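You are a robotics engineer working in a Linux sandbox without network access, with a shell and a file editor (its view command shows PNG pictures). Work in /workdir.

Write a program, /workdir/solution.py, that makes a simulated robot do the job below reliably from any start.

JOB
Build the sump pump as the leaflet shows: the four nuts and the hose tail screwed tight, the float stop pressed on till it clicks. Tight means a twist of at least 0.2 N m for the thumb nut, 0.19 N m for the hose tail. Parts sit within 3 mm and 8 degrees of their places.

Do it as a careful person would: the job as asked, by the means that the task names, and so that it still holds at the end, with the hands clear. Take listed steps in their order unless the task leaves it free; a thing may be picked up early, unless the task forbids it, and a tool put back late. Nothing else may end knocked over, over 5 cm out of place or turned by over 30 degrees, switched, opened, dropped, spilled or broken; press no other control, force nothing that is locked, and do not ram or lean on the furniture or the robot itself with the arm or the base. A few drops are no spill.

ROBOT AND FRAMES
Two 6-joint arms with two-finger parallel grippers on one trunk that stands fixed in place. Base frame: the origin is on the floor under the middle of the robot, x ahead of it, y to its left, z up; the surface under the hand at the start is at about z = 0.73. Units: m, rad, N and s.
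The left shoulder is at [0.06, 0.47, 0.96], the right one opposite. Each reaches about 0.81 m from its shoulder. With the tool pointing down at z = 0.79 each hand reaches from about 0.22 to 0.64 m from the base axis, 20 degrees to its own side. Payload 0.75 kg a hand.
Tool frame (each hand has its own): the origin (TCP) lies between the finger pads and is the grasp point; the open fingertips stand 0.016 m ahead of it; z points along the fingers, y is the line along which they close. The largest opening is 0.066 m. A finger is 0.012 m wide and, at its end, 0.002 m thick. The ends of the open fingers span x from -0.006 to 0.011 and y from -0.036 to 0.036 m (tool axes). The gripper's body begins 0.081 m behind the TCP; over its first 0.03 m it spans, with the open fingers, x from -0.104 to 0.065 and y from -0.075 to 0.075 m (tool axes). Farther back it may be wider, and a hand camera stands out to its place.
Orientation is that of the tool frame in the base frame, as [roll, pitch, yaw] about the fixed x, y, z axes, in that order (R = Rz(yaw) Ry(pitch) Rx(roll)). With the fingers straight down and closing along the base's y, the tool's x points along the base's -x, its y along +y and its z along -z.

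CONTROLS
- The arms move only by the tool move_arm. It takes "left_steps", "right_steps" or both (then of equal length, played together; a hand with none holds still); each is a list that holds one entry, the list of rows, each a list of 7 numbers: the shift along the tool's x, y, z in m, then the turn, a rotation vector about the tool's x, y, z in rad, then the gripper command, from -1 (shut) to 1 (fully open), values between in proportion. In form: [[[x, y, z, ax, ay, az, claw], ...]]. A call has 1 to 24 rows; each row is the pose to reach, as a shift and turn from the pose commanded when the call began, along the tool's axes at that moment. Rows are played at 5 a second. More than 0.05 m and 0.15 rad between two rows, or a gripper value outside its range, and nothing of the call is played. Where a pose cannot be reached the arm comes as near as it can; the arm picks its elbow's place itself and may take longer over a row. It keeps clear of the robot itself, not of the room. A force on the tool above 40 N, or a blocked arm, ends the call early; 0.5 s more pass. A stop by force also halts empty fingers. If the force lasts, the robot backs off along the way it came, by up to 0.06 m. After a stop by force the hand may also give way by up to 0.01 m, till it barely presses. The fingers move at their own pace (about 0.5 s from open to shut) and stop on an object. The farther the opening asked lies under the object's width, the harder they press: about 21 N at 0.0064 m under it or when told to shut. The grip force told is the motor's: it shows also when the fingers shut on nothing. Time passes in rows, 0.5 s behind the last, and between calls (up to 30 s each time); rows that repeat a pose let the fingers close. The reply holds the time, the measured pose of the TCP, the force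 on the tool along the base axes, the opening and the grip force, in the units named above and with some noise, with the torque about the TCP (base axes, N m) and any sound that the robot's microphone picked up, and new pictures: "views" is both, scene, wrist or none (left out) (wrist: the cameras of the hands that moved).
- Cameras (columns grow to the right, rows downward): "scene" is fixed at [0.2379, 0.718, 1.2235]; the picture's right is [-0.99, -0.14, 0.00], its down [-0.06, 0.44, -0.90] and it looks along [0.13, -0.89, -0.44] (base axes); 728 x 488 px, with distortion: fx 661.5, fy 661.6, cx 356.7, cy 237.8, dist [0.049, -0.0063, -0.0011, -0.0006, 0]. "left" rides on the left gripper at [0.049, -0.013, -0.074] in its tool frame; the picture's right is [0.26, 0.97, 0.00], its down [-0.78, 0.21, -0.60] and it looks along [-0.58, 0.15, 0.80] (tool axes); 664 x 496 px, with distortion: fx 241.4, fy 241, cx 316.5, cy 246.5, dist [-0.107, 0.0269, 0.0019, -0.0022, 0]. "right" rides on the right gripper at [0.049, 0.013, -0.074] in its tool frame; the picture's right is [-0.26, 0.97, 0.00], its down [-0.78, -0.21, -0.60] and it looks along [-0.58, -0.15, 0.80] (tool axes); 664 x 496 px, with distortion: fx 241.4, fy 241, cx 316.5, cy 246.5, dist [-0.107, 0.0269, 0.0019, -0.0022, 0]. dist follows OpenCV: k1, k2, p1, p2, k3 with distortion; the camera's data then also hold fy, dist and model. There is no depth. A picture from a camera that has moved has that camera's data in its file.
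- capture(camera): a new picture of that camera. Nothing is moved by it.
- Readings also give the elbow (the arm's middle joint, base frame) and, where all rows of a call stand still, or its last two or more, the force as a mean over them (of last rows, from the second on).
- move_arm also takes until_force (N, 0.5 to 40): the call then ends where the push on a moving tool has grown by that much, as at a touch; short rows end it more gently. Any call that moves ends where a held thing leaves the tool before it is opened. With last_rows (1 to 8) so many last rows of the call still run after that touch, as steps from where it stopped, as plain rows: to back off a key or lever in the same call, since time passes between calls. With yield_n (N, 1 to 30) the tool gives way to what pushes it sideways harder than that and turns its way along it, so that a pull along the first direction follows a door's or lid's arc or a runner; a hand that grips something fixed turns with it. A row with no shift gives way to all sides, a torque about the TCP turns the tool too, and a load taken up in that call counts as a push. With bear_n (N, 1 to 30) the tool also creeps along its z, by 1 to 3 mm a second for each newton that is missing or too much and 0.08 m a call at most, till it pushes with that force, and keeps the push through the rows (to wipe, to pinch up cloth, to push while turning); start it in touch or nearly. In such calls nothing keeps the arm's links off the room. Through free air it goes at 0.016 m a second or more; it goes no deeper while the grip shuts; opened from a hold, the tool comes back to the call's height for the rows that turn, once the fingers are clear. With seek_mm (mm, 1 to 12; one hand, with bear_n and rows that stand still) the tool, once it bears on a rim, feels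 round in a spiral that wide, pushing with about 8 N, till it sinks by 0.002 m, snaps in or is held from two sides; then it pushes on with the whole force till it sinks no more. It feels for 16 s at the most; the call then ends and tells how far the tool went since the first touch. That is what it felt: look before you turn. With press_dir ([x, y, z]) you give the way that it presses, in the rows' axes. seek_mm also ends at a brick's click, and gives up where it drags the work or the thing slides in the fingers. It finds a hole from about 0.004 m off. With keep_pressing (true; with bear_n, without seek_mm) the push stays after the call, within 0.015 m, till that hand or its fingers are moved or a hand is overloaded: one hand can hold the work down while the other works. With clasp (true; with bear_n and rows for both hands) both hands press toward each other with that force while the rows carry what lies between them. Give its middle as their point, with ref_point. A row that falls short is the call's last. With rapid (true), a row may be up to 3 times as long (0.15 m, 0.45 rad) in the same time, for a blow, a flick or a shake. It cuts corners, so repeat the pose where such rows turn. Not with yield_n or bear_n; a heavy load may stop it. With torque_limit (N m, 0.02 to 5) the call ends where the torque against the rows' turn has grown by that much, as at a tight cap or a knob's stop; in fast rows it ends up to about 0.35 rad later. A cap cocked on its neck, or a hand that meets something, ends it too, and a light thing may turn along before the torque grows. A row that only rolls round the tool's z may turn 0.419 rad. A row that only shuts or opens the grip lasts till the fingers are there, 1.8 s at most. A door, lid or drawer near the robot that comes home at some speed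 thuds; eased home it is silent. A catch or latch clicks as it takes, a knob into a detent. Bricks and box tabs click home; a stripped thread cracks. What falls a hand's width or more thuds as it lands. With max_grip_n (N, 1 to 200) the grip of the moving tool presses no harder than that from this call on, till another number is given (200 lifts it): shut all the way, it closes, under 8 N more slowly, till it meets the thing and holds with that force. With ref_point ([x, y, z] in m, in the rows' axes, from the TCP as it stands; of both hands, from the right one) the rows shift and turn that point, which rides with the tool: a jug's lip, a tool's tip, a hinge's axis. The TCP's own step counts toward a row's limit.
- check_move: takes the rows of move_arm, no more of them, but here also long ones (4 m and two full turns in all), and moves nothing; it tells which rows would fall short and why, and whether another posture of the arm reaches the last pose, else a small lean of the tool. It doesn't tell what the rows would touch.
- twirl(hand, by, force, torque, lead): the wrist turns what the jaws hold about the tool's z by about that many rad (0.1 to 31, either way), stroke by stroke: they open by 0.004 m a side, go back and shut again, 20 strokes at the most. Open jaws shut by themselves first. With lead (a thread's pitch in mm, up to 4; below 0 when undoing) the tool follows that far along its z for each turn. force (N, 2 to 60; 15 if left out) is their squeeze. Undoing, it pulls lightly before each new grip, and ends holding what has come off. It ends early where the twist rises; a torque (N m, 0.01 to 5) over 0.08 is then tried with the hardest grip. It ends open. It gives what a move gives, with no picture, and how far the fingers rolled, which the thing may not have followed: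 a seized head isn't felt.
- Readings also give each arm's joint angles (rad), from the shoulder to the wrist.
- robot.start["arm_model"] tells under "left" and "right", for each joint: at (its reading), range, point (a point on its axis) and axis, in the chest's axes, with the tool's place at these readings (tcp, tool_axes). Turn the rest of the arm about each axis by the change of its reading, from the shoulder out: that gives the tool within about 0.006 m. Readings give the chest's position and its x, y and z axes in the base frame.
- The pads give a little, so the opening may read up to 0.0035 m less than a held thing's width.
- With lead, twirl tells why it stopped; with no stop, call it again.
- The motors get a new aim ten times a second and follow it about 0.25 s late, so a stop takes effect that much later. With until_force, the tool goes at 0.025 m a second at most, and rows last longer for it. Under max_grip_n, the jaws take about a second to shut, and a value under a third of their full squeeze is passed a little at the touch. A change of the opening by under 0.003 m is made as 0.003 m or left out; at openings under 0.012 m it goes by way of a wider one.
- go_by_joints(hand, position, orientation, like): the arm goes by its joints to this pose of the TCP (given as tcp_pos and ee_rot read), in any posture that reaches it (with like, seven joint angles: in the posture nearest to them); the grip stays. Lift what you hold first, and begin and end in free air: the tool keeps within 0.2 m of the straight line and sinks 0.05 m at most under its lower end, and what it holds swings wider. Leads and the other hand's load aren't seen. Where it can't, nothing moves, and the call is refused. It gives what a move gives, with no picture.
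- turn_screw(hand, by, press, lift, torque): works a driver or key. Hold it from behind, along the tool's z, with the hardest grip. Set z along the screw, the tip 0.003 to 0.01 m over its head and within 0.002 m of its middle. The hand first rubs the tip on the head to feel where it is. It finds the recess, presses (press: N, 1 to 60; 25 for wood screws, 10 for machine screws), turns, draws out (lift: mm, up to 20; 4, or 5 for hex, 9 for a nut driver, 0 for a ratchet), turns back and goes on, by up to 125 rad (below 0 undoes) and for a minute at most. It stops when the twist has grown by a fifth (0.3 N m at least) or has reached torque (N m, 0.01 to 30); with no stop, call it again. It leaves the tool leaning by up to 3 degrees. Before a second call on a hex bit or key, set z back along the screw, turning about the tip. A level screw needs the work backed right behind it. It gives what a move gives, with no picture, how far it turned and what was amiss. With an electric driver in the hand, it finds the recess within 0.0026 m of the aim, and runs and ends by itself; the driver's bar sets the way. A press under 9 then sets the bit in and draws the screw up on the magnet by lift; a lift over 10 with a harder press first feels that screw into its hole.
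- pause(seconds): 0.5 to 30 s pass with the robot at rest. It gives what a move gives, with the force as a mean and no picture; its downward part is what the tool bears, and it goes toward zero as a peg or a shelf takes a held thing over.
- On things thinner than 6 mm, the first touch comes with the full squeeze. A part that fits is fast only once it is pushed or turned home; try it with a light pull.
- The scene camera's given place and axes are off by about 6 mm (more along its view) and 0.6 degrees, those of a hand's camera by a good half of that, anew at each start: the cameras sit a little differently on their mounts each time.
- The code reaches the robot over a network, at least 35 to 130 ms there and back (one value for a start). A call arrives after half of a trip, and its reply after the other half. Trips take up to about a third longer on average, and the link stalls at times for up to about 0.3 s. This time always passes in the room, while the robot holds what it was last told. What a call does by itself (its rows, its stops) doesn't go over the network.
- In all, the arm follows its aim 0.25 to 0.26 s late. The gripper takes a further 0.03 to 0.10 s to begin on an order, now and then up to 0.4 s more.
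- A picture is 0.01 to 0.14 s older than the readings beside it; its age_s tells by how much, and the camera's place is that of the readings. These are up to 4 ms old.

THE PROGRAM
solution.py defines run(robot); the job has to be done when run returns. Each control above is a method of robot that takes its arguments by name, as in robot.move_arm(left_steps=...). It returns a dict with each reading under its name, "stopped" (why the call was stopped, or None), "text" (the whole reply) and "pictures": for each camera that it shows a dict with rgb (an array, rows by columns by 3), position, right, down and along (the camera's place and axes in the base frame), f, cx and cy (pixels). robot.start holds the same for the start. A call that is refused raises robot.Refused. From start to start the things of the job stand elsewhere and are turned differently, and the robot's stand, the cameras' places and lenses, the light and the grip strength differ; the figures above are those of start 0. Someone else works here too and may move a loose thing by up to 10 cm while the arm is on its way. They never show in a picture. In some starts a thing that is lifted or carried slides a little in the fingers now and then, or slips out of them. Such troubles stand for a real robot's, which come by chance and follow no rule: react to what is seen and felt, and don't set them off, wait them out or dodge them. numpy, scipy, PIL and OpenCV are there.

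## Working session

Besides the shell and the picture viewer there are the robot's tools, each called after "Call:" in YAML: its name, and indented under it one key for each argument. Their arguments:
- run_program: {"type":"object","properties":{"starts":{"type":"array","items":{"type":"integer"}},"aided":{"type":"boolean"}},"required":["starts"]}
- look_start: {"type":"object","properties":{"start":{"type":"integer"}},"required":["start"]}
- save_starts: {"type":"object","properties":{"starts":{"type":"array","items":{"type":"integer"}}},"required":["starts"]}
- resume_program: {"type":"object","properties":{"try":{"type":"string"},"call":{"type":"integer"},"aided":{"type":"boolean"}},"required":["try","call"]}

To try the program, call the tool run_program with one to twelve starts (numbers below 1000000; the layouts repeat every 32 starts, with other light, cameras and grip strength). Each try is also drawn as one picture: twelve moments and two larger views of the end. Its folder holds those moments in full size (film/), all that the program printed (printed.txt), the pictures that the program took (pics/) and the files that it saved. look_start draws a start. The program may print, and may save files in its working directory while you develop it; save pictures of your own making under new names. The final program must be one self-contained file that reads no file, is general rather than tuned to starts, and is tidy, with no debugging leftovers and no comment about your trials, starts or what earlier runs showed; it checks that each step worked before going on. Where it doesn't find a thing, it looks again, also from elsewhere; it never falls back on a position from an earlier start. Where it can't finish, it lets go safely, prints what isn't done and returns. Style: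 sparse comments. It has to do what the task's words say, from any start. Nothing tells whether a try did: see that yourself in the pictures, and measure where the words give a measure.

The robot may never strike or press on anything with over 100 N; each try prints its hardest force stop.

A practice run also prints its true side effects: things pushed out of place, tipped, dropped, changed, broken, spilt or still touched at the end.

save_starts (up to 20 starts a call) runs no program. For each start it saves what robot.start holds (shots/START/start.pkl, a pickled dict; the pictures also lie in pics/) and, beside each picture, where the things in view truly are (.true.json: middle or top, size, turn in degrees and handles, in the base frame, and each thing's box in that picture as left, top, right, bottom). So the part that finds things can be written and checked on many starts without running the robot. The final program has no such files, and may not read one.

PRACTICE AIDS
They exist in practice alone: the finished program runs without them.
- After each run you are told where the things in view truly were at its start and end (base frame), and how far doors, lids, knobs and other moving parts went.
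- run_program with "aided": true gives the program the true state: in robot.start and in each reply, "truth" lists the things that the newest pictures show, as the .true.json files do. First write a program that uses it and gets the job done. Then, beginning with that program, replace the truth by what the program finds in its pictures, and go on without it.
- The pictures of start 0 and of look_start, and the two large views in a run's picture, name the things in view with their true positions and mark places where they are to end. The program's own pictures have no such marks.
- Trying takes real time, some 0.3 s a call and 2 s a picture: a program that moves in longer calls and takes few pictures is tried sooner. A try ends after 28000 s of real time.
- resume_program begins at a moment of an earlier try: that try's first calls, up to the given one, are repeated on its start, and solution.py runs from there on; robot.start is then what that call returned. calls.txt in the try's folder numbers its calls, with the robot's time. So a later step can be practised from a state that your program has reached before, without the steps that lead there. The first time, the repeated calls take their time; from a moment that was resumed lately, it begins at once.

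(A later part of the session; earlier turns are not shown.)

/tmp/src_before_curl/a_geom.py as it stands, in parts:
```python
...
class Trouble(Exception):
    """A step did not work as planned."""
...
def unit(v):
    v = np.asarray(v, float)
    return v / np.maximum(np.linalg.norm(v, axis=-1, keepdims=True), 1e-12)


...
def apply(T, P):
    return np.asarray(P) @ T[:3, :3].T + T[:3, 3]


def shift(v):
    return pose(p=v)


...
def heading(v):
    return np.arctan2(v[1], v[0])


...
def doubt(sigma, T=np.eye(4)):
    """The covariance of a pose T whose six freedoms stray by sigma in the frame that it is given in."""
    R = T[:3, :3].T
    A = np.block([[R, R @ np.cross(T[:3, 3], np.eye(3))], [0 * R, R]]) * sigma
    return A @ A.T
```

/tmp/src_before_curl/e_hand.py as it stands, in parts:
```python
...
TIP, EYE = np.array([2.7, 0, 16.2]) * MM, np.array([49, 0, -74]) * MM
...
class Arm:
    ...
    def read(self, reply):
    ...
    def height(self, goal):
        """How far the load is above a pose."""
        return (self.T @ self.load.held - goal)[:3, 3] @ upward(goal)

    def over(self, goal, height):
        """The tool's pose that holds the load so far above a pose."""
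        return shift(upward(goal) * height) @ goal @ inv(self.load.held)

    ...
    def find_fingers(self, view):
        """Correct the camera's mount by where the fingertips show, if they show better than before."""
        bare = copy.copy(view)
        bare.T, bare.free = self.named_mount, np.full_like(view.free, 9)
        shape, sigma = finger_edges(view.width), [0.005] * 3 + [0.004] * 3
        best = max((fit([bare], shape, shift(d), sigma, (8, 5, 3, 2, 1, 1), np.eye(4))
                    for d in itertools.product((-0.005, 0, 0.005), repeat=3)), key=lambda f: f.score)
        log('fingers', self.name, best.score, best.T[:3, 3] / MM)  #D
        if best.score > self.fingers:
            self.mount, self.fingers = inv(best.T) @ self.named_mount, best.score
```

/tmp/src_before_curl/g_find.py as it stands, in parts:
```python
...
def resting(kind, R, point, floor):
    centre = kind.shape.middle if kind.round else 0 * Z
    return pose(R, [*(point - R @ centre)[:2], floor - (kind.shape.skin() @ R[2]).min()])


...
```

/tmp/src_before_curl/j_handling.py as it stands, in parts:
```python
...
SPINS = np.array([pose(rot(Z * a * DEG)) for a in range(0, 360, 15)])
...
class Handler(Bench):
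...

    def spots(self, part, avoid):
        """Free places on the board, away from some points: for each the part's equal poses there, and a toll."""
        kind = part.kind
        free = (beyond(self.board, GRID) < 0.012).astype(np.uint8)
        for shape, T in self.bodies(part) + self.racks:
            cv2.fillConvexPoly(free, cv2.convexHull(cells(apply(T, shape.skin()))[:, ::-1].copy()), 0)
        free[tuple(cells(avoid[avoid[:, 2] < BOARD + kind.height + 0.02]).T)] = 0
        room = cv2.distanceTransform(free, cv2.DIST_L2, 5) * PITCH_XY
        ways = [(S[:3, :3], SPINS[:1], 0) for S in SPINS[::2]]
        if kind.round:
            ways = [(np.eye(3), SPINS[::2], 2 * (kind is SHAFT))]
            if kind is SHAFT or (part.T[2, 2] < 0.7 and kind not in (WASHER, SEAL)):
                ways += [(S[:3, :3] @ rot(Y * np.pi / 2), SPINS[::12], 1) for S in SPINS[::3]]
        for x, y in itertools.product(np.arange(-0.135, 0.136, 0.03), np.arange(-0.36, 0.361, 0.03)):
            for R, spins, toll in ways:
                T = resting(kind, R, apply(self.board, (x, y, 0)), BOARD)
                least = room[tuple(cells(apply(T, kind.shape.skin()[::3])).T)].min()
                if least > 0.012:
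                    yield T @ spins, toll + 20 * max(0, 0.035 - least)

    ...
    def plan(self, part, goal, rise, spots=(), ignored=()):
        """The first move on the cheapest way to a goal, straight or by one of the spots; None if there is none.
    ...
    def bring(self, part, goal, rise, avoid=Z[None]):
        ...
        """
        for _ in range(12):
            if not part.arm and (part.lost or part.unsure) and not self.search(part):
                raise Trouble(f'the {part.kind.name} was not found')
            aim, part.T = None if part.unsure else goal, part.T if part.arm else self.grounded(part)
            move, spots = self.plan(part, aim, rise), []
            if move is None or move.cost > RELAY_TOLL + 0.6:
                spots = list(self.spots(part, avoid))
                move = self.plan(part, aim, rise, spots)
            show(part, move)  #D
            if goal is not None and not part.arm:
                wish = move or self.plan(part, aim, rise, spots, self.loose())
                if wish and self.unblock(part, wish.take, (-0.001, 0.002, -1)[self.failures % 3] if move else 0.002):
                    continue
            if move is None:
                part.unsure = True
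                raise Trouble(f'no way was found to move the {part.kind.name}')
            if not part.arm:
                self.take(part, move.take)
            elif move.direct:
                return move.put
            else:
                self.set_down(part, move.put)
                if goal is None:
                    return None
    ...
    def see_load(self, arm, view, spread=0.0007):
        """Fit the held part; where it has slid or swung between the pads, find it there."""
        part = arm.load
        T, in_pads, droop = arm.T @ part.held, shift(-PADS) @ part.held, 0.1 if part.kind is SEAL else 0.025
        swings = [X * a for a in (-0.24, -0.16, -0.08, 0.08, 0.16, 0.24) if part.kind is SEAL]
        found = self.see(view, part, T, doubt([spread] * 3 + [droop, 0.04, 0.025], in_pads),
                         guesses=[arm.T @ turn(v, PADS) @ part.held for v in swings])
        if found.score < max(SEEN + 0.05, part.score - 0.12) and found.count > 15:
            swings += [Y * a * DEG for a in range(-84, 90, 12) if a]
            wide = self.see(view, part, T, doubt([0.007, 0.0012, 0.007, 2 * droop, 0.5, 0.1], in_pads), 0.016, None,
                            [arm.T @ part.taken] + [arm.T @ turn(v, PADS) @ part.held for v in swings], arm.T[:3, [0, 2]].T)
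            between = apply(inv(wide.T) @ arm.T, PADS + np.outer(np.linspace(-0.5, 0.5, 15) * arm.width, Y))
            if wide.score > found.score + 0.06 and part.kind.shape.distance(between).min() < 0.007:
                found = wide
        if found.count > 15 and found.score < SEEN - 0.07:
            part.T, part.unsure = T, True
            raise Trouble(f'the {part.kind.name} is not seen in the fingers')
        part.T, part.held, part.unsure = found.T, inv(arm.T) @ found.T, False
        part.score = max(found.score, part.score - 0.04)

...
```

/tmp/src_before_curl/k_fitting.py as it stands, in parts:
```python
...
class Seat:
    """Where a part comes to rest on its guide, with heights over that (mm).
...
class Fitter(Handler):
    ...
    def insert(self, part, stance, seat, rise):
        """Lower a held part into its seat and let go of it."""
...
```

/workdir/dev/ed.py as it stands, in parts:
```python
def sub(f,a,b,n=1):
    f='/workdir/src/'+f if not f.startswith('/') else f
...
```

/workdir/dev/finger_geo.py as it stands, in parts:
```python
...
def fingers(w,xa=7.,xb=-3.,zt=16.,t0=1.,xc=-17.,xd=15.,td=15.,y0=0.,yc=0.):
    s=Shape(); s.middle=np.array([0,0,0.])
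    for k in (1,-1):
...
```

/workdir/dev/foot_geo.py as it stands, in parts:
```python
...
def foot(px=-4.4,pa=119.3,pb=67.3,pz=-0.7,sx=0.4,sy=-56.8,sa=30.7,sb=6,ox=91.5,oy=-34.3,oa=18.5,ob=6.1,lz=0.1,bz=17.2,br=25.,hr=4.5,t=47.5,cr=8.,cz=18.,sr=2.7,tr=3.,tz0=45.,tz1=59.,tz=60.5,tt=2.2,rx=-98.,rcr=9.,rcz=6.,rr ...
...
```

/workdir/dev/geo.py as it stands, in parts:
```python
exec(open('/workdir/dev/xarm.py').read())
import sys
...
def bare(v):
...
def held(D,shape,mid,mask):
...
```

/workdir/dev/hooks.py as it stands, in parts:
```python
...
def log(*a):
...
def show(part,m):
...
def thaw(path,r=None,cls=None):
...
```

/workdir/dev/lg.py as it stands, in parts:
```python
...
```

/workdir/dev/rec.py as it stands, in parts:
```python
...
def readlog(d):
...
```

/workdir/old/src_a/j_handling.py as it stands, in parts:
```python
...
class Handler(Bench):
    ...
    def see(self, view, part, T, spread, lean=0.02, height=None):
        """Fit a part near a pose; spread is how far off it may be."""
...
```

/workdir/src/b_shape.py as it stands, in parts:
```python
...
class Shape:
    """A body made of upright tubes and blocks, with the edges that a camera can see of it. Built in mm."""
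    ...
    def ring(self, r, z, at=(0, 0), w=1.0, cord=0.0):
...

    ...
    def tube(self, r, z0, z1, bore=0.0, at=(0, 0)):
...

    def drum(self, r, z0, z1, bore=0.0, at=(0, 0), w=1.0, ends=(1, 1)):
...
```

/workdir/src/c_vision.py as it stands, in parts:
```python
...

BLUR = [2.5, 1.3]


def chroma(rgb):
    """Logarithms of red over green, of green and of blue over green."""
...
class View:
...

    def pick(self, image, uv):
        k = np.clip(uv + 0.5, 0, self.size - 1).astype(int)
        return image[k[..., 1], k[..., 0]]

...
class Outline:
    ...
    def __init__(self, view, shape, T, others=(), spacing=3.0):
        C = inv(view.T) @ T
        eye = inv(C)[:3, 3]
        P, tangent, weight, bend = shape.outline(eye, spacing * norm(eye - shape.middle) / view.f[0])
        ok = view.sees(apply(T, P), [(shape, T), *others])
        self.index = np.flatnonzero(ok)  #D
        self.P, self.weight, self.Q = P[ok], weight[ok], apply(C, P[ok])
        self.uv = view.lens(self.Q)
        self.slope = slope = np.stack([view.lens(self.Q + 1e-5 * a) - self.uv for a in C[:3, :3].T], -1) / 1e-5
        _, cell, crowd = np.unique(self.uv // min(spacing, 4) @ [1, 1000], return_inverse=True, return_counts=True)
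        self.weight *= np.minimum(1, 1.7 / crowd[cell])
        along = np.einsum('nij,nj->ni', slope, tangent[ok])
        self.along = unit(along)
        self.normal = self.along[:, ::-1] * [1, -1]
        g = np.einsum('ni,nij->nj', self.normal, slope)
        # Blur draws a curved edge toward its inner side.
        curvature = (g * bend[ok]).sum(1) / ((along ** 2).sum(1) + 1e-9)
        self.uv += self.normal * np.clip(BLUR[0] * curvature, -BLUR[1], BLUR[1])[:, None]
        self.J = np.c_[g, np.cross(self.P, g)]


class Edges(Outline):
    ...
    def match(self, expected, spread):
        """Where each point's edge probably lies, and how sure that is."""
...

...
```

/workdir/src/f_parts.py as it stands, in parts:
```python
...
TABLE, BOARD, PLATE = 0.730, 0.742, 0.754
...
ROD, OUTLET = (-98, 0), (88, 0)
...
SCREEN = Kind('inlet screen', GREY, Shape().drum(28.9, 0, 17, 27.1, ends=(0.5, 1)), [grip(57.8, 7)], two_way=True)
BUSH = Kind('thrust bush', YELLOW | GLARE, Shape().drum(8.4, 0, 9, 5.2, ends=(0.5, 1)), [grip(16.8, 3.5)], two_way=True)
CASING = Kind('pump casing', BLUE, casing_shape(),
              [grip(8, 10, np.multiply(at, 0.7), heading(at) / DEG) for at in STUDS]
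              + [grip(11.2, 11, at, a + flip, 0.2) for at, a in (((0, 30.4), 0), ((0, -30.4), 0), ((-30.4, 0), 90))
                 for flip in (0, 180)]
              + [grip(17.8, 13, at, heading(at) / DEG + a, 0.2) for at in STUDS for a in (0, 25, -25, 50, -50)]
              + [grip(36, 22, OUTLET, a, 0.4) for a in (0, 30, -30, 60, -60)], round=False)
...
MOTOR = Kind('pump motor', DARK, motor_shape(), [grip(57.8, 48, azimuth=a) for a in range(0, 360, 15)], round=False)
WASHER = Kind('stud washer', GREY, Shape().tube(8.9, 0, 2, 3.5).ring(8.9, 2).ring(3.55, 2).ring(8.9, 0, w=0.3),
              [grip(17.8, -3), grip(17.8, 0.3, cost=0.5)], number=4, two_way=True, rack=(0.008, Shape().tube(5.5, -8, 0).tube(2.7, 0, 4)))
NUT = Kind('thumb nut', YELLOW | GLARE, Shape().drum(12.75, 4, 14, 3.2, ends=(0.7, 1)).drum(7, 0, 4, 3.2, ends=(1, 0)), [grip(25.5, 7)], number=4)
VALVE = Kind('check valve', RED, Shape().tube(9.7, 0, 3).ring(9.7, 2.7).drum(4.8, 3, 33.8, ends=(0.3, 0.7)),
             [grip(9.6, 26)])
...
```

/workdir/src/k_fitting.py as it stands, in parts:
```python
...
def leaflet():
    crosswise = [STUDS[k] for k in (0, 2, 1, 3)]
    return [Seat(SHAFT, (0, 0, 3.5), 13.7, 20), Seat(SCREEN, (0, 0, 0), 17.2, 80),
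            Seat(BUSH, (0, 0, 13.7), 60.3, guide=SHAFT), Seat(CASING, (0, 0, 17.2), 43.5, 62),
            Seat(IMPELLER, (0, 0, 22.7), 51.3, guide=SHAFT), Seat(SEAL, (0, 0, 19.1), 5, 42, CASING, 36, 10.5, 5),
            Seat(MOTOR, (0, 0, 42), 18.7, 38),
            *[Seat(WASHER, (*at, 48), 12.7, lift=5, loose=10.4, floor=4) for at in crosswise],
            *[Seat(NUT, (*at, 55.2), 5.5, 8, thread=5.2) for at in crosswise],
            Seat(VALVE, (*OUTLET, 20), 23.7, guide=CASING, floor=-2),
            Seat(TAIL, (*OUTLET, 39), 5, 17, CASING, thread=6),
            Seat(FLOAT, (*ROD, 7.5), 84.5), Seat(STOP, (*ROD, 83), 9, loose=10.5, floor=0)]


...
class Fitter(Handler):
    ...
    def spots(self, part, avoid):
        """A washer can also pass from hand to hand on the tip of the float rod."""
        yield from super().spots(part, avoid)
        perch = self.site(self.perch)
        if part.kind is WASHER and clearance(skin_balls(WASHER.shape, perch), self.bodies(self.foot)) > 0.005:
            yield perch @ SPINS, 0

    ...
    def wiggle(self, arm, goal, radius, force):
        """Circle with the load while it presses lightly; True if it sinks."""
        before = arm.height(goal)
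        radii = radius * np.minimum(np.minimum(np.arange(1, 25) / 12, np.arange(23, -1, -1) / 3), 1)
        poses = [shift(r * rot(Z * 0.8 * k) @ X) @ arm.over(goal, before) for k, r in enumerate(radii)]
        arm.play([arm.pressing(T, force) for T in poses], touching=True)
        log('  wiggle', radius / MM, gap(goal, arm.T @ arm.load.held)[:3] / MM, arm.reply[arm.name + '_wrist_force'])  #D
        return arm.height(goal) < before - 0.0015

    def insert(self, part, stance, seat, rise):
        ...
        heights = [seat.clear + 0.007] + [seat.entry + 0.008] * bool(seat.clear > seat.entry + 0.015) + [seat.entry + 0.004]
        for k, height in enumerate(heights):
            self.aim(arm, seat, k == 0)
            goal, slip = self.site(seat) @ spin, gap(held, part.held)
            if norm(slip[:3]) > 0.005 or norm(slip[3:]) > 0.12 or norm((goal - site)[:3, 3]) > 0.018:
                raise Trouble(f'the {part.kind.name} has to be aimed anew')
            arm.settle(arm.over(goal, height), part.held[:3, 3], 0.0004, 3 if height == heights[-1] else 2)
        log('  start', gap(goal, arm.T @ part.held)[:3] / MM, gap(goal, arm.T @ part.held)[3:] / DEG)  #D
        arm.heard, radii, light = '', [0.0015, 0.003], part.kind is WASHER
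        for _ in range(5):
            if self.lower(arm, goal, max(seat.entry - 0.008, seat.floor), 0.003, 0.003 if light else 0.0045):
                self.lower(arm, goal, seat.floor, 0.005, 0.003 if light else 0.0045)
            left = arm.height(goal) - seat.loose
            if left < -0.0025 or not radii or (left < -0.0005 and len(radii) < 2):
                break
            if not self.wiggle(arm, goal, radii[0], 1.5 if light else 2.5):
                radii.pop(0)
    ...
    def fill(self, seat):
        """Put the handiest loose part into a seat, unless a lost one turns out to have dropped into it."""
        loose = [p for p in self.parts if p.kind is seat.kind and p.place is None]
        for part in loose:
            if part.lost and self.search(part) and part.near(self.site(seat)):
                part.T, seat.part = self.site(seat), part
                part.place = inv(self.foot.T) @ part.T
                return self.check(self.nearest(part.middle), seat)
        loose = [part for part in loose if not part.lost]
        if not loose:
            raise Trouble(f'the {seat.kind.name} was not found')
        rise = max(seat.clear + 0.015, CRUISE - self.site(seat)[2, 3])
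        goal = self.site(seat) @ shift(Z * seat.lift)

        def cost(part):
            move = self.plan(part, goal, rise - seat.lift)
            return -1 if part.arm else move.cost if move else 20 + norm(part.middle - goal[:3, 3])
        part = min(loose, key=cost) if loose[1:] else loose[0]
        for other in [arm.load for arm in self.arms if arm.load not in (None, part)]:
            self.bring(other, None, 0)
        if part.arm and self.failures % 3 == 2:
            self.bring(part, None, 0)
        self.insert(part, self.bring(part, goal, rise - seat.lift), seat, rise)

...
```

```bash
cd /workdir; cat > /tmp/e.py <<'E'
import sys; sys.path.insert(0,'/workdir/dev')
from ed import *
f='c_vision.py'
sub(f,"BLUR = [2.5, 1.3]\n\n\n","")
sub(f,"np.clip(BLUR[0] * curvature, -BLUR[1], BLUR[1])","np.clip(2.5 * curvature, -1.3, 1.3)")
sub(f,"    def pick(self, image, uv):",'''    def bare(self):
        """The same picture with nothing set aside for the hand."""
        view = copy.copy(self)
        view.free = np.full_like(self.free, 9)
        return view

    def pick(self, image, uv):''')
sub('e_hand.py','''        bare = copy.copy(view)
        bare.T, bare.free = self.named_mount, np.full_like(view.free, 9)
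''','''        bare = view.bare()
        bare.T = self.named_mount
''')
f='f_parts.py'
sub(f,"Shape().drum(8.4, 0, 9, 5.2, ends=(0.5, 1))","Shape().drum(8.22, 0, 9, 5.3, ends=(0.5, 1))")
sub(f,"Shape().tube(8.9, 0, 2, 3.5).ring(8.9, 2).ring(3.55, 2).ring(8.9, 0, w=0.3)","Shape().tube(8.8, 0, 2, 3.45).ring(8.8, 2).ring(3.5, 2, w=0.7).ring(8.8, 0, w=0.3)")
sub(f,"Shape().drum(12.75, 4, 14, 3.2,","Shape().drum(12.65, 4, 14, 3.2,")
sub(f,"Shape().tube(9.7, 0, 3).ring(9.7, 2.7).drum(4.8, 3, 33.8, ends=(0.3, 0.7))","Shape().tube(9.7, 0, 3).ring(10, 1.1).drum(4.85, 3, 33.9, ends=(0, 0.7))")
f='j_handling.py'
sub(f,'''        found = self.see(view, part, T, doubt([spread] * 3 + [droop, 0.04, 0.025], in_pads),
                         guesses=''','''        found = self.see(view.bare() if part.kind in (WASHER, BUSH) else view, part, T,
                         doubt([spread] * 3 + [droop, 0.04, 0.025], in_pads),
                         guesses=''')
sub(f,'''    def spots(self, part, avoid):
        """Free places on the board, away from some points: for each the part's equal poses there, and a toll."""''',
'''    def spots(self, part, avoid, anyhow=False):
        """Free places on the board, away from some points: for each the part's equal poses there, and a toll.

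        Anyhow, a held part is laid down just as it lies in the fingers.
        """''')
sub(f,'''        for x, y in itertools.product(np.arange(-0.135, 0.136, 0.03), np.arange(-0.36, 0.361, 0.03)):
            for R, spins, toll in ways:
                T = resting(kind, R, apply(self.board, (x, y, 0)), BOARD)
''','''        if anyhow:
            ways = [(S[:3, :3] @ DOWN @ part.held[:3, :3], SPINS[:1], 0) for S in SPINS[::4]]
        for x, y in itertools.product(np.arange(-0.135, 0.136, 0.03), np.arange(-0.36, 0.361, 0.03)):
            for R, spins, toll in ways:
                T = resting(kind, R, apply(self.board, (x, y, 0)), BOARD + 0.007 * anyhow)
''')
sub(f,'''                move = self.plan(part, aim, rise, spots)
            show(part, move)  #D
''','''                move = self.plan(part, aim, rise, spots)
            if move is None and part.arm:
                move = self.plan(part, None, rise, list(self.spots(part, avoid, anyhow=True)))
            show(part, move)  #D
''')
sub(f,'''                part.unsure = True
                raise Trouble(f'no way was found''','''                part.unsure = not part.arm
                raise Trouble(f'no way was found''')
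f='k_fitting.py'
sub(f,'''    def spots(self, part, avoid):''','''    def spots(self, part, avoid, anyhow=False):''')
sub(f,"super().spots(part, avoid)","super().spots(part, avoid, anyhow)")
sub(f,"Seat(VALVE, (*OUTLET, 20), 23.7, guide=CASING, floor=-2)","Seat(VALVE, (*OUTLET, 21), 22.7, guide=CASING, lift=4, loose=11, floor=3)")
sub(f,'''        """Circle with the load while it presses lightly; True if it sinks."""
        before = arm.height(goal)
        radii = radius * np.minimum(np.minimum(np.arange(1, 25) / 12, np.arange(23, -1, -1) / 3), 1)
        poses = [shift(r * rot(Z * 0.8 * k) @ X) @ arm.over(goal, before) for k, r in enumerate(radii)]
''','''        """Circle with the load, widest along the line of sight, while it presses lightly; True if it sinks."""
        before, sight = arm.height(goal), unit(goal[:3, 3] - apply(arm.T, EYE)) * (1, 1, 0)
        radii = radius * np.minimum(np.minimum(np.arange(1, 25) / 12, np.arange(23, -1, -1) / 3), 1)
        oval = np.eye(3) + 0.8 * np.outer(sight, sight)
        poses = [shift(r * oval @ rot(Z * 0.8 * k) @ X) @ arm.over(goal, before) for k, r in enumerate(radii)]
''')
sub(f,"[0.0015, 0.003], part.kind","[0.0014, 0.0027], part.kind")
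sub(f,"        if part.arm and self.failures % 3 == 2:","        if part.arm and self.failures in ((5,) if part.kind is WASHER else (2, 5)):")
E
python3 /tmp/e.py; python3 dev/lg.py 045_start97 380 800 'PLAN|TROUBLE|left|CHECK|grip|inspect|found|!!|checkpoint' | cut -c1-170 | head -90
```

```text
383 CHECK motor True [.7,-.9,.5] [-.2,-.1,-.1]
383 checkpoint 06motor call 383 t 544.70 real 1067 cpu 51
383 PLAN washer 1.6 direct take right .3 at [341.5,135.2,749.5] grasp 24 lean 24 w 18 put right .1 at [449.8,-72.1,807.2] grasp 24 lean 24 w 18
394 grip 16.60 17.80 24.80
396 PLAN washer 1.3 direct take - put right 1.3 at [449.8,-72.1,807.2] grasp 25 lean 25 w 17
415 left -1.16 [.9,-.6,9.2] [0,-.9,0.]
419 CHECK washer True [-.1,-.3,.5] [1.,-1.7,0]
419 checkpoint 07washer call 419 t 593.70 real 1185 cpu 58
419 PLAN washer .6 direct take left .0 at [341.3,187.,749.5] grasp 5 lean 5 w 18 put left .0 at [351.9,20.9,807.4] grasp 5 lean 5 w 18
427 grip 17.00 17.80 25.70
429 PLAN washer .0 direct take - put left .0 at [351.9,20.9,807.4] grasp 5 lean 5 w 17
443 left -1.90 [.7,.3,8.5] [-.5,-43.2,.9]
443 TROUBLE washer does not go in
444 PLAN washer 1.0 direct take - put left 1.0 at [353.2,20.9,806.9] grasp 38 lean 37 w 17
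460 left -6.98 [-1.1,-.5,3.4] [-.2,-.3,.2]
465 CHECK washer True [-.2,.4,-.3] [0,-.1,0.]
465 checkpoint 08washer call 465 t 654.10 real 1314 cpu 66
465 PLAN washer .9 direct take left .0 at [397.4,182.6,749.6] grasp 5 lean 5 w 18 put left .8 at [448.4,20.2,807.2] grasp 5 lean 5 w 18
475 grip 17.00 17.80 24.90
477 PLAN washer .8 direct take - put left .8 at [448.4,20.2,807.2] grasp 4 lean 4 w 17
491 left -7.81 [.6,-.1,2.6] [.6,-.6,.3]
496 CHECK washer True [-.1,.3,.2] [.1,0,0]
496 checkpoint 09washer call 496 t 692.30 real 1395 cpu 70
496 PLAN washer 1.4 direct take left .1 at [397.7,130.7,749.6] grasp 24 lean 24 w 18 put left .3 at [355.5,-75.2,806.1] grasp 24 lean 24 w 18
505 grip 16.60 17.80 24.80
507 PLAN washer .7 direct take - put left .7 at [355.5,-75.2,806.1] grasp 24 lean 24 w 17
511 TROUBLE washer is not seen in fingers
520 inspect washer .36
524 inspect washer .30
531 inspect washer .68
531 found washer .68 [391.,-88.3,754.3] .01 False e -9.0,-2.3,-.7 tilt .0/180
531 PLAN washer None
531 TROUBLE no way was found to move washer
537 inspect washer .52
545 inspect washer .83
545 found washer .83 [354.8,20.4,802.9] .57 False e -7.2,-1.6,-.1 tilt .6/0
545 PLAN washer 1.7 direct take right .7 at [354.8,20.3,801.9] grasp 12 lean 12 w 18 put right .2 at [355.5,-75.2,806.1] grasp 12 lean 12 w 18
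559 grip 16.60 17.80 25.40
561 PLAN washer .4 direct take - put right .4 at [355.5,-75.2,806.1] grasp 12 lean 12 w 5
562 !! right stopped in row 7 (right hand): held thing left tool; commanded pose is now measured one
562 TROUBLE right arm: stopped in row 7 (right hand): held thing left tool; commanded pose is now measured one
567 inspect washer .34
574 inspect washer None
583 inspect washer .48
585 inspect washer None
601 inspect washer .83
601 found washer .83 [424.6,14.6,801.9] .01 False e -6.4,-3.4,-1.1 tilt .0/0
601 PLAN washer 3.5 direct take left 1.8 at [424.6,14.6,800.9] grasp 24 lean 24 w 18 put left .7 at [355.5,-75.2,806.1] grasp 24 lean 24 w 18
615 grip 5.60 17.80 25.20
619 TROUBLE fingers missed washer
635 inspect washer .82
635 found washer .82 [424.9,14.6,802.4] .01 False e -7.1,-3.4,-.6 tilt .0/0
635 PLAN washer 4.2 direct take left 1.9 at [424.9,14.6,801.4] grasp 24 lean 24 w 18 put left 1.2 at [355.5,-75.2,806.1] grasp 24 lean 24 w 18
644 grip 16.60 17.80 24.70
646 PLAN washer .5 direct take - put left .5 at [355.5,-75.2,806.1] grasp 24 lean 24 w 5
647 !! left stopped in row 7 (left hand): arm was blocked; commanded pose is now measured one
647 TROUBLE left arm: stopped in row 7 (left hand): arm was blocked; commanded pose is now measured one
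654 inspect washer .30
661 inspect washer .44
669 inspect washer .32
673 inspect washer None
688 inspect washer .83
688 found washer .83 [434.5,-62.4,802.3] .01 False e -7.5,-1.4,-.7 tilt .0/0
688 PLAN washer 1.4 direct take right .3 at [434.5,-62.4,801.3] grasp 12 lean 12 w 18 put right .4 at [355.5,-75.2,806.1] grasp 12 lean 12 w 18
695 grip 16.60 17.80 25.00
696 !! right stopped in row 6 (right hand): held thing left tool; commanded pose is now measured one
696 TROUBLE right arm: stopped in row 6 (right hand): held thing left tool; commanded pose is now measured one
701 inspect washer None
705 inspect washer .42
711 inspect washer .35
718 inspect washer .38
735 inspect washer .82
735 found washer .82 [406.9,26.7,801.6] .28 False e -7.1,-2.3,-1.4 tilt .3/0
735 PLAN washer 1.7 direct take left .3 at [406.9,26.7,800.6] grasp 24 lean 24 w 18 put left .4 at [355.5,-75.2,806.1] grasp 24 lean 24 w 18
744 grip 5.60 17.80 24.80
747 TROUBLE fingers missed washer
```

```bash
cd /workdir; cat > /tmp/v.py <<'E'
exec(open('/workdir/dev/xarm.py').read())
L=readlog('/workdir/runs/045_start97')
ims=[]
for c in range(505,533):
    for n,f in L[c][2]['files'].items(): ims.append((c,f))
print(ims)
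pick=[f for c,f in ims if c in (507,511,529,531)]
Image.fromarray(np.vstack([np.hstack([np.array(Image.open(f).convert('RGB')) for f in pick[k:k+2]]) for k in (0,2)])).save('/tmp/m.png')
b=thaw('/workdir/runs/045_start97/ck_trouble531.pkl')
w=[p for p in b.parts if p.kind is WASHER and p.place is None][0]; print(apply(inv(b.foot.T),w.T[:3,3])*1e3, b.foot.T[:3,3], heading(b.foot.T[:3,0])/DEG)
E
python3 /tmp/v.py
```

```text
[(507, '/workdir/runs/045_start97/pics/554_left.png'), (511, '/workdir/runs/045_start97/pics/558_left.png'), (518, '/workdir/runs/045_start97/pics/565_right.png'), (520, '/workdir/runs/045_start97/pics/567_right.png'), (522, '/workdir/runs/045_start97/pics/570_right.png'), (524, '/workdir/runs/045_start97/pics/572_right.png'), (526, '/workdir/runs/045_start97/pics/574_right.png'), (528, '/workdir/runs/045_start97/pics/576_right.png'), (531, '/workdir/runs/045_start97/pics/579_right.png')]Traceback (most recent call last):
  File "/tmp/v.py", line 8, in <module>
    Image.fromarray(np.vstack([np.hstack([np.array(Image.open(f).convert('RGB')) for f in pick[k:k+2]]) for k in (0,2)])).save('/tmp/m.png')
                    ~~~~~~~~~^^^^^^^^^^^^^^^^^^^^^^^^^^^^^^^^^^^^^^^^^^^^^^^^^^^^^^^^^^^^^^^^^^^^^^^^^^^^^^^^^^^^^^^^^^^
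    return _nx.concatenate(arrs, 0, dtype=dtype, casting=casting)
           ~~~~~~~~~~~~~~~^^^^^^^^^^^^^^^^^^^^^^^^^^^^^^^^^^^^^^^
ValueError: all the input array dimensions except for the concatenation axis must match exactly, but along dimension 1, the array at index 0 has size 1328 and the array at index 1 has size 664
```

View /tmp/m.png

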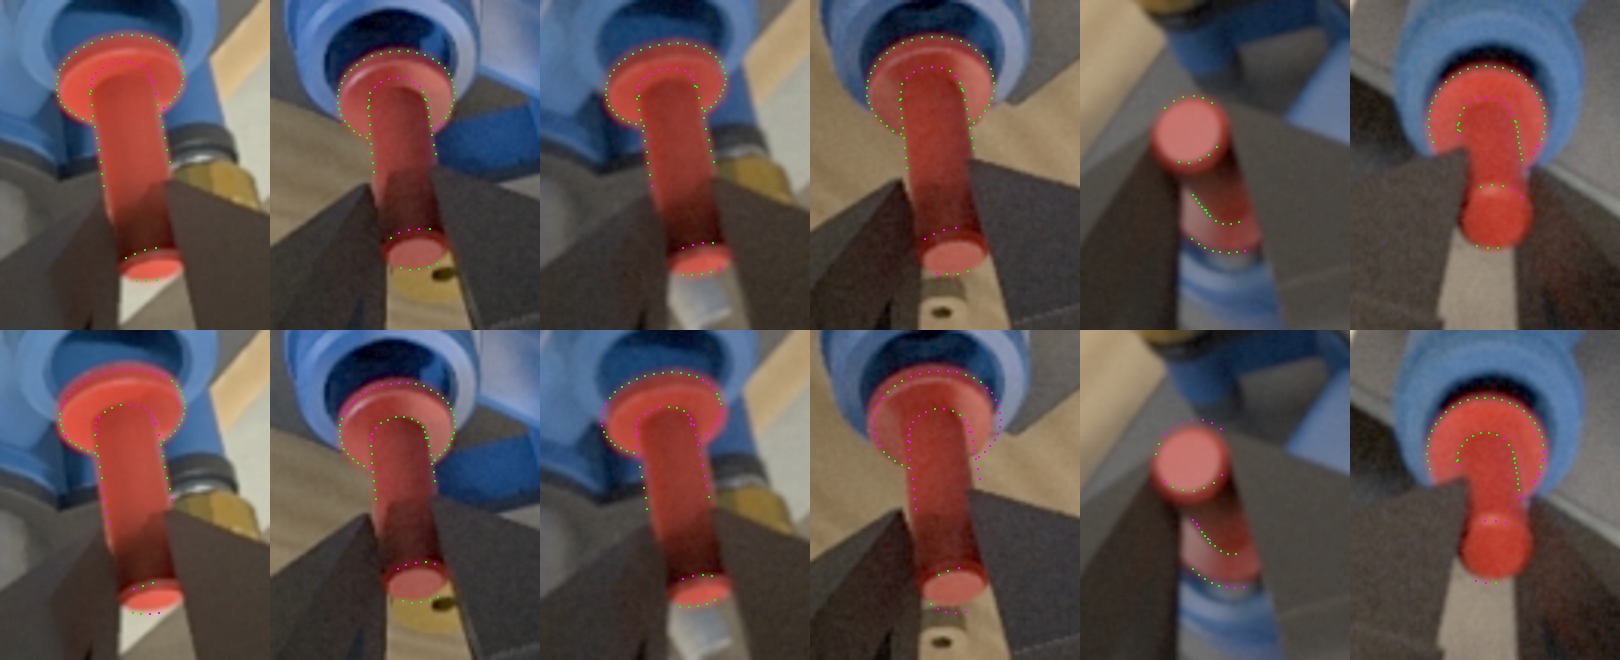

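```bash
cd /workdir; sed -i 's/(507,511,529,531)/(507,511,528,531)/' /tmp/v.py; python3 /tmp/v.py | tail -1
```

```text
[ 60.71 -12.     0.03] [ 0.4  -0.03  0.75] -88.99905447434715
```

View /tmp/m.png

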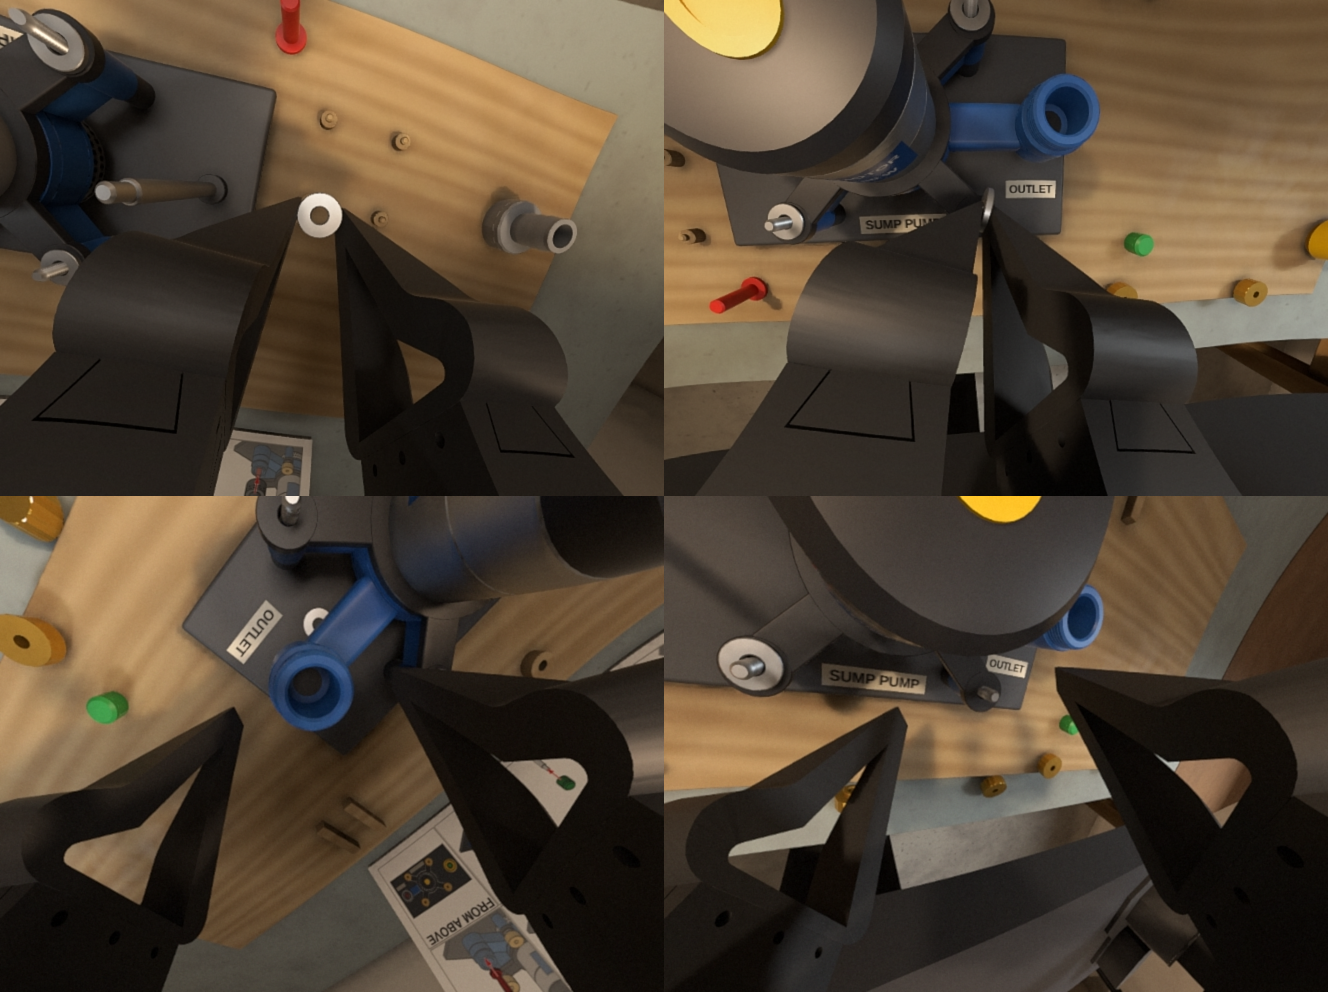

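```bash
cd /workdir; cat > /tmp/v.py <<'E'
exec(open('/workdir/dev/xarm.py').read())
import re
L=readlog('/workdir/runs/045_start97')
for c in range(505,514): n,kw,r,_=L[c]; print(c,n,r['left_grip_width'],r['left_grip_force'],r['stopped'],r.get('heard'))
for run in sorted(glob.glob('/workdir/runs/04[2345]*')):
    try: txt=open(run+'/log.txt').read().split('\n')
    except: continue
    ev=[(int(re.match(r'\[(\d+)\]',l)[1]),l) for l in txt if 'TROUBLE' in l and ('left the tool' in l or 'not seen in the fingers' in l)]
    if not ev: continue
    L=readlog(run)
    for c,l in ev:
        pl=[x for x in txt if 'PLAN' in x and int(re.match(r'\[(\d+)\]',x)[1])<=c][-1]
        r=L[min(c,len(L)-1)][2]; r2=L[min(c+1,len(L)-1)][2]; print(run.split('/')[-1],c,pl.split()[2:4],l[-60:-28] if 'left the' in l else 'NOT SEEN',[(x['left_grip_width'],x['right_grip_width']) for x in (r,r2)],r.get('heard'))
E
python3 /tmp/v.py
```

```text
505 move_arm 0.0166 24.8 None None
506 move_arm 0.0166 24.2 None NoneTraceback (most recent call last):
  File "/tmp/v.py", line 4, in <module>
    for c in range(505,514): n,kw,r,_=L[c]; print(c,n,r['left_grip_width'],r['left_grip_force'],r['stopped'],r.get('heard'))
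                                                      ~^^^^^^^^^^^^^^^^^^^
KeyError: 'left_grip_width'
```

```bash
cd /workdir; python3 dev/lg.py 045_start123 200 420 'PLAN|TROUBLE|left|CHECK|inspect|found|!!|checkpoint|see shaft' | cut -c1-150 | head -50; python3 dev/lg.py 045_start127 600 1600 'WRENCH|TIGHT|TROUBLE'
```

```text
209 left -4.70 [-.5,.7,-.2] [.4,0,-.4]
214 CHECK casing True [-.6,.7,.1] [.4,0,-.1]
214 checkpoint 03casing call 214 t 329.90 real 680 cpu 53
214 PLAN impeller .3 direct take right .0 at [427.6,-88.9,743.4] grasp 12 lean 12 w 25 put right .0 at [378.8,32.6,780.2] grasp 12 lean 12 w 25
224 PLAN impeller .0 direct take - put right .0 at [378.8,32.6,780.2] grasp 12 lean 12 w 24
244 left 46.40 [.7,1.,50.9] [.3,-.3,-.2]
244 TROUBLE impeller does not go in
246 shot failed Coordinate 'right' is less than 'left'
246 CHECK shaft False [0,0,0.] [0,0,0.]
249 CHECK shaft False [.3,0,.1] [0,1.2,0.]
253 inspect shaft .33
259 inspect shaft .38
263 inspect shaft .54
263 found shaft .54 [384.3,97.9,759.3] 88.55 True e 5.3,62.9,-33.7 tilt 88.5/6
263 TROUBLE shaft fell off
263 PLAN impeller 14.4 relay take - put right .1 at [404.8,-83.7,742.] grasp 13 lean 13 w 24
277 PLAN shaft 5.1 direct take left 3.0 at [347.5,94.3,760.2] grasp 60 lean 53 w 8 put left .6 at [379.6,33.9,757.] grasp 60 lean 59 w 8
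291 TROUBLE fingers missed shaft
305 inspect shaft .43
351 inspect shaft .46
356 inspect shaft .47
360 inspect shaft .36
364 inspect shaft .40
364 found shaft .47 [367.6,94.6,759.5] 87.67 True e -11.4,59.6,-33.5 tilt 87.7/6
364 PLAN shaft 5.8 direct take left 2.4 at [330.8,90.6,761.] grasp 75 lean 34 w 8 put left 1.5 at [379.6,33.9,757.] grasp 75 lean 74 w 8
376 TROUBLE fingers missed shaft
390 inspect shaft .50
396 inspect shaft .42
400 inspect shaft None
638 WRENCH right .00 48.13 112.30
728 TIGHT nut 5 41 .15
741 TROUBLE right arm: stopped in row 9 (right hand): held thing left tool; commanded pose is now measured one
780 WRENCH right .00 -120.32 -56.15
872 TIGHT nut 5 43 -.82
930 WRENCH left 36.19 -12.03 4.01
1375 TIGHT nut 0 204 .20
1389 TROUBLE right arm: stopped in row 6 (right hand): held thing left tool; commanded pose is now measured one
1427 WRENCH right .00 -36.10 28.07
1520 TIGHT nut 5.00 43 -.16
```

```bash
cd /workdir; sed -i "s/r\['left_grip_width'\],r\['left_grip_force'\],r\['stopped'\]/r.get('left_grip_width'),r.get('left_grip_force'),r.get('stopped')/; s/(x\['left_grip_width'\],x\['right_grip_width'\])/(x.get('left_grip_width'),x.get('right_grip_width'))/" /tmp/v.py; python3 /tmp/v.py;  python3 dev/lg.py 045_start127 930 1375 'stroke' | awk 'NR%4==1' | cut -c1-90 | head -52; python3 dev/lg.py 045_start123 224 250 | cut -c1-150
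```

```text
505 move_arm 0.0166 24.8 None None
506 move_arm 0.0166 24.2 None None
507 capture None None None None
508 move_arm 0.0166 24.5 None None
509 move_arm 0.0022 25.1 None None
510 move_arm 0.0022 25.0 None None
511 capture None None None None
512 move_arm 0.01 0.1 None None
513 move_arm 0.01 0.0 None None
043_start76 534 ['casing', 'seal'] NOT SEEN [(None, None), (None, None)] None
043_start78 1042 ['thumb', 'nut'] ng left the tool; the commanded  [(0.0237, 0.0), (0.0237, 0.0)] None
043_start84 269 ['impeller', '0.1'] ng left the tool; the commanded  [(0.0243, 0.0), (0.0243, 0.0)] thud
043_start84 448 ['stud', 'washer'] ng left the tool; the commanded  [(0.0, 0.0639), (0.0, 0.0639)] thud
043_start84 1230 ['hose', 'tail'] ng left the tool; the commanded  [(0.0, 0.0315), (0.0, 0.0315)] None
044_start102 691 ['thumb', 'nut'] ng left the tool; the commanded  [(0.0, 0.0655), (0.0, 0.0655)] None
044_start102 871 ['thumb', 'nut'] ng left the tool; the commanded  [(0.0, 0.0319), (0.0, 0.0319)] None
044_start112 193 ['pump', 'casing'] NOT SEEN [(None, None), (0.017, 0.066)] None
044_start121 492 ['thumb', 'nut'] ng left the tool; the commanded  [(0.0237, 0.0), (0.0237, 0.0)] None
044_start122 1092 ['check', 'valve'] ng left the tool; the commanded  [(0.0, 0.0325), (0.0, 0.0325)] thud
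044_start96 600 ['thumb', 'nut'] ng left the tool; the commanded  [(0.0241, 0.0), (0.0241, 0.0)] thud
045_start108 886 ['thumb', 'nut'] ng left the tool; the commanded  [(0.0, 0.0314), (0.0, 0.0314)] None
045_start127 741 ['thumb', 'nut'] ng left the tool; the commanded  [(0.0235, 0.0), (0.0235, 0.0)] None
045_start127 1389 ['thumb', 'nut'] ng left the tool; the commanded  [(0.0326, 0.0), (0.0326, 0.0)] thud
045_start97 328 ['casing', 'seal'] ng left the tool; the commanded  [(0.0241, 0.0), (0.0241, 0.0)] None
045_start97 511 ['stud', 'washer'] NOT SEEN [(None, None), (0.01, 0.0237)] None
045_start97 562 ['stud', 'washer'] ng left the tool; the commanded  [(0.0659, 0.0), (0.0659, 0.0)] None
045_start97 696 ['stud', 'washer'] ng left the tool; the commanded  [(0.0659, 0.0), (0.0659, 0.0)] None
940 stroke 0 .14 24.50 [-.4,-.9,.4] [2.1,-3.4,-1.0] 0
944 stroke 4 .20 24.10 [2.9,-.4,1.2] [-.1,-.7,.2] 1.12
965 stroke 8 .16 24.80 [1.1,-.4,.3] [-1.9,1.4,-.3] 2.24
975 stroke 12 .14 24.50 [1.4,-.8,.9] [-.1,.0,.0] 3.36
986 stroke 16 .17 24.50 [.6,-1.1,-.1] [-.9,1.6,.6] 4.48
1002 stroke 20 .08 24.50 [.4,-1.2,0] [-2.7,1.9,4.8] 5.60
1021 stroke 24 .21 24.50 [1.2,-.3,.5] [.2,.5,.2] 6.72
1039 stroke 28 .19 24.50 [1.9,-.5,.9] [.7,.3,-2.5] 7.84
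1043 stroke 32 .15 24.50 [-1.3,-.8,-.9] [1.4,-.8,2.2] 8.96
1051 stroke 36 .20 24.50 [1.,-.8,.1] [-.6,.1,.1] 10.08
1072 stroke 40 .10 24.80 [-2.9,-1.6,-1.9] [1.1,-1.4,.7] 11.20
1082 stroke 44 .15 24.50 [.2,-1.,-.9] [-.8,.3,.2] 12.32
1101 stroke 48 .18 24.50 [1.8,-.6,.1] [-4.6,4.4,-.5] 13.44
1117 stroke 52 .13 24.50 [1.3,-.9,-.3] [-1.9,1.9,3.7] 14.56
1126 stroke 56 .19 24.50 [1.,-.5,.3] [-1.5,.9,2.0] 15.68
1136 stroke 60 .11 24.50 [-.7,-1.2,-.2] [1.3,-.5,-.3] 16.80
1140 stroke 64 .11 24.50 [-3.,-1.3,-1.9] [-.1,.7,-.3] 17.92
1144 stroke 68 .10 24.50 [-2.1,-1.2,-1.3] [-1.2,.1,1.5] 19.04
1154 stroke 72 .14 24.50 [-2.5,-1.2,-1.5] [-.7,1.2,-.1] 20.16
1158 stroke 76 .15 24.50 [-2.4,-1.3,-1.8] [.1,-.9,.8] 21.28
1168 stroke 80 .11 24.50 [-1.5,-1.3,-.7] [.5,-1.0,-.5] 22.40
1177 stroke 84 .15 24.80 [-.4,-1.,-.2] [1.3,-2.1,-.2] 23.52
1181 stroke 88 .13 24.80 [.5,-.8,0.] [-1.2,1.1,-1.0] 24.64
1185 stroke 92 .14 24.50 [.2,-1.1,-.5] [.2,.5,-.7] 25.76
1195 stroke 96 .17 24.50 [2.4,-.7,1.5] [.4,-1.5,3.4] 26.88
1199 stroke 100 .09 24.50 [-.3,-1.1,.6] [3.7,-3.5,-.5] 28.00
1203 stroke 104 .23 24.50 [1.6,-.8,.8] [.2,-.6,.1] 29.12
1231 stroke 108 .16 24.50 [2.7,-.4,.7] [-.1,-.5,.5] 30.24
1235 stroke 112 .16 24.50 [.9,-.6,.4] [.0,-.3,-.2] 31.36
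1239 stroke 116 .15 24.50 [1.9,-.2,.5] [-1.2,1.8,1.0] 32.48
1249 stroke 120 .18 24.50 [2.5,-.7,.4] [-3.1,3.2,.1] 33.60
1257 stroke 124 .10 24.50 [1.5,-1.1,.4] [-.6,-.3,-.7] 34.72
1261 stroke 128 .14 24.50 [.9,-1.,.4] [.4,-.3,-.2] 35.84
1271 stroke 132 .16 24.50 [-1.6,-1.2,-1.5] [.8,-1.9,.6] 36.96
1275 stroke 136 .12 24.50 [.2,-1.1,-.3] [-1.0,-.4,1.2] 38.08
1279 stroke 140 .07 24.50 [.5,-1.,0.] [-.1,-.4,.2] 39.20
1288 stroke 144 .13 24.50 [1.,-.8,.4] [1.0,.2,-.1] 40.32
1292 stroke 148 .17 24.50 [-.2,-.8,-.7] [-.1,-.1,.0] 41.44
1296 stroke 152 .11 24.50 [-.3,-.9,-.1] [1.2,1.0,-.6] 42.56
1305 stroke 156 .10 24.50 [.1,-1.4,.2] [2.7,-2.4,1.0] 43.68
1309 stroke 160 .12 24.50 [-.4,-1.2,-.5] [1.3,-2.0,2.5] 44.80
1313 stroke 164 .10 24.50 [.6,-1.1,.3] [-.1,.5,-.7] 45.92
1323 stroke 168 .15 24.50 [.7,-1.2,.8] [1.1,-.4,-.2] 47.04
1327 stroke 172 .12 24.80 [.8,-1.2,-.1] [-1.9,.3,-.4] 48.16
1331 stroke 176 .14 24.80 [1.3,-1.1,.6] [.0,-1.2,.8] 49.28
1341 stroke 180 .10 24.80 [.8,-.9,.5] [1.5,-1.4,.0] 50.40
1345 stroke 184 .04 24.80 [.4,-.8,-.3] [2.1,-1.8,.7] 51.52
1349 stroke 188 .09 24.80 [-.3,-1.,-.6] [.2,-1.2,.0] 52.64
1359 stroke 192 .11 24.50 [2.2,-1.,.7] [.9,-2.2,.2] 53.76
1363 stroke 196 .12 24.50 [1.7,-.7,.7] [1.2,-.9,-.3] 54.88
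1367 stroke 200 .14 24.50 [1.9,-.9,1.2] [.9,-1.4,-.3] 56.00
224 see impeller .79 140 col .56 [.2,0,0.] [.1,.2,0] e -2.2,-1.5,1.7 tilt .9/0
224 PLAN impeller .0 direct take - put right .0 at [378.8,32.6,780.2] grasp 12 lean 12 w 24
226 see impeller .79 140 col .85 [-.2,0,0.] [0,.2,0.] e -2.5,-.5,1.9 tilt 1.0/1
226 see foot .76 829 col .59 [-.5,-2.8,-.1] [.1,1.,.1] e -2.3,-.5,1.0 tilt 1.0/1
226 see shaft .55 14 col .99 [0,-.1,0] [-1.,-4.2,0] e -2.8,-1.0,1.2 tilt 5.2/6
230 see impeller .81 140 col .79 [.1,0,-.1] [0,-.1,0] e -2.6,-.9,1.7 tilt 1.1/1
230 see foot .75 796 col .58 [.2,.3,0.] [0,.1,0.] e -2.6,-.8,1.0 tilt 1.1/1
230 see shaft .15 7 col .82 [0,-.1,0] [0,0,0.] e -.2,.3,1.4 tilt 1.0/6
233 start [.9,-1.1,56.5] [0,-.1,-.1]
234 lower 53.51 [-.9,-.3,51.5] [2.4,3.9,.1]
235 lower 50.51 [.9,-.4,51.4] [.5,.2,3.3]
236 lower 47.51 [2.7,-.5,51.5] [.2,.8,5.0]
237 lower 44.51 [3.4,-.3,51.4] [-.3,.6,8.0]
238 wiggle 1.50 [.6,-1.8,51.3] [-2.1,-5.0,1.0]
239 lower 48.26 [.5,-2.,51.4] [2.4,4.1,1.1]
240 lower 45.26 [1.6,-.7,51.1] [-.5,-1.5,6.6]
241 wiggle 3.00 [-1.1,.5,51.1] [-3.0,-4.1,2.1]
242 lower 48.11 [3.1,.5,51.3] [1.0,2.2,7.2]
243 lower 45.11 [.9,1.,51.] [-.3,-.5,10.8]
244 see impeller .82 140 col .80 [-.1,0,0] [0,.2,0] e -2.5,-.9,1.0 tilt .7/1
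244 left 46.40 [.7,1.,50.9] [.3,-.3,-.2]
244 TROUBLE impeller does not go in
246 see foot .58 14 col .82 [-.1,.6,.8] [-.2,.3,-.2] e -2.6,-1.5,1.9 tilt 1.4/1
246 shot failed Coordinate 'right' is less than 'left'
246 see shaft .00 0 col .00 [0,0,0.] [0,0,0.] e -.3,.3,1.4 tilt 1.0/6
246 CHECK shaft False [0,0,0.] [0,0,0.]
249 see foot .77 1037 col .56 [-.4,1.,-.5] [0,1.2,-.1] e -2.2,-1.7,.6 tilt 1.2/1
249 see shaft .35 5 col .92 [.3,0,.1] [0,1.2,0.] e 1.0,-.1,1.1 tilt 1.4/6
249 CHECK shaft False [.3,0,.1] [0,1.2,0.]
```

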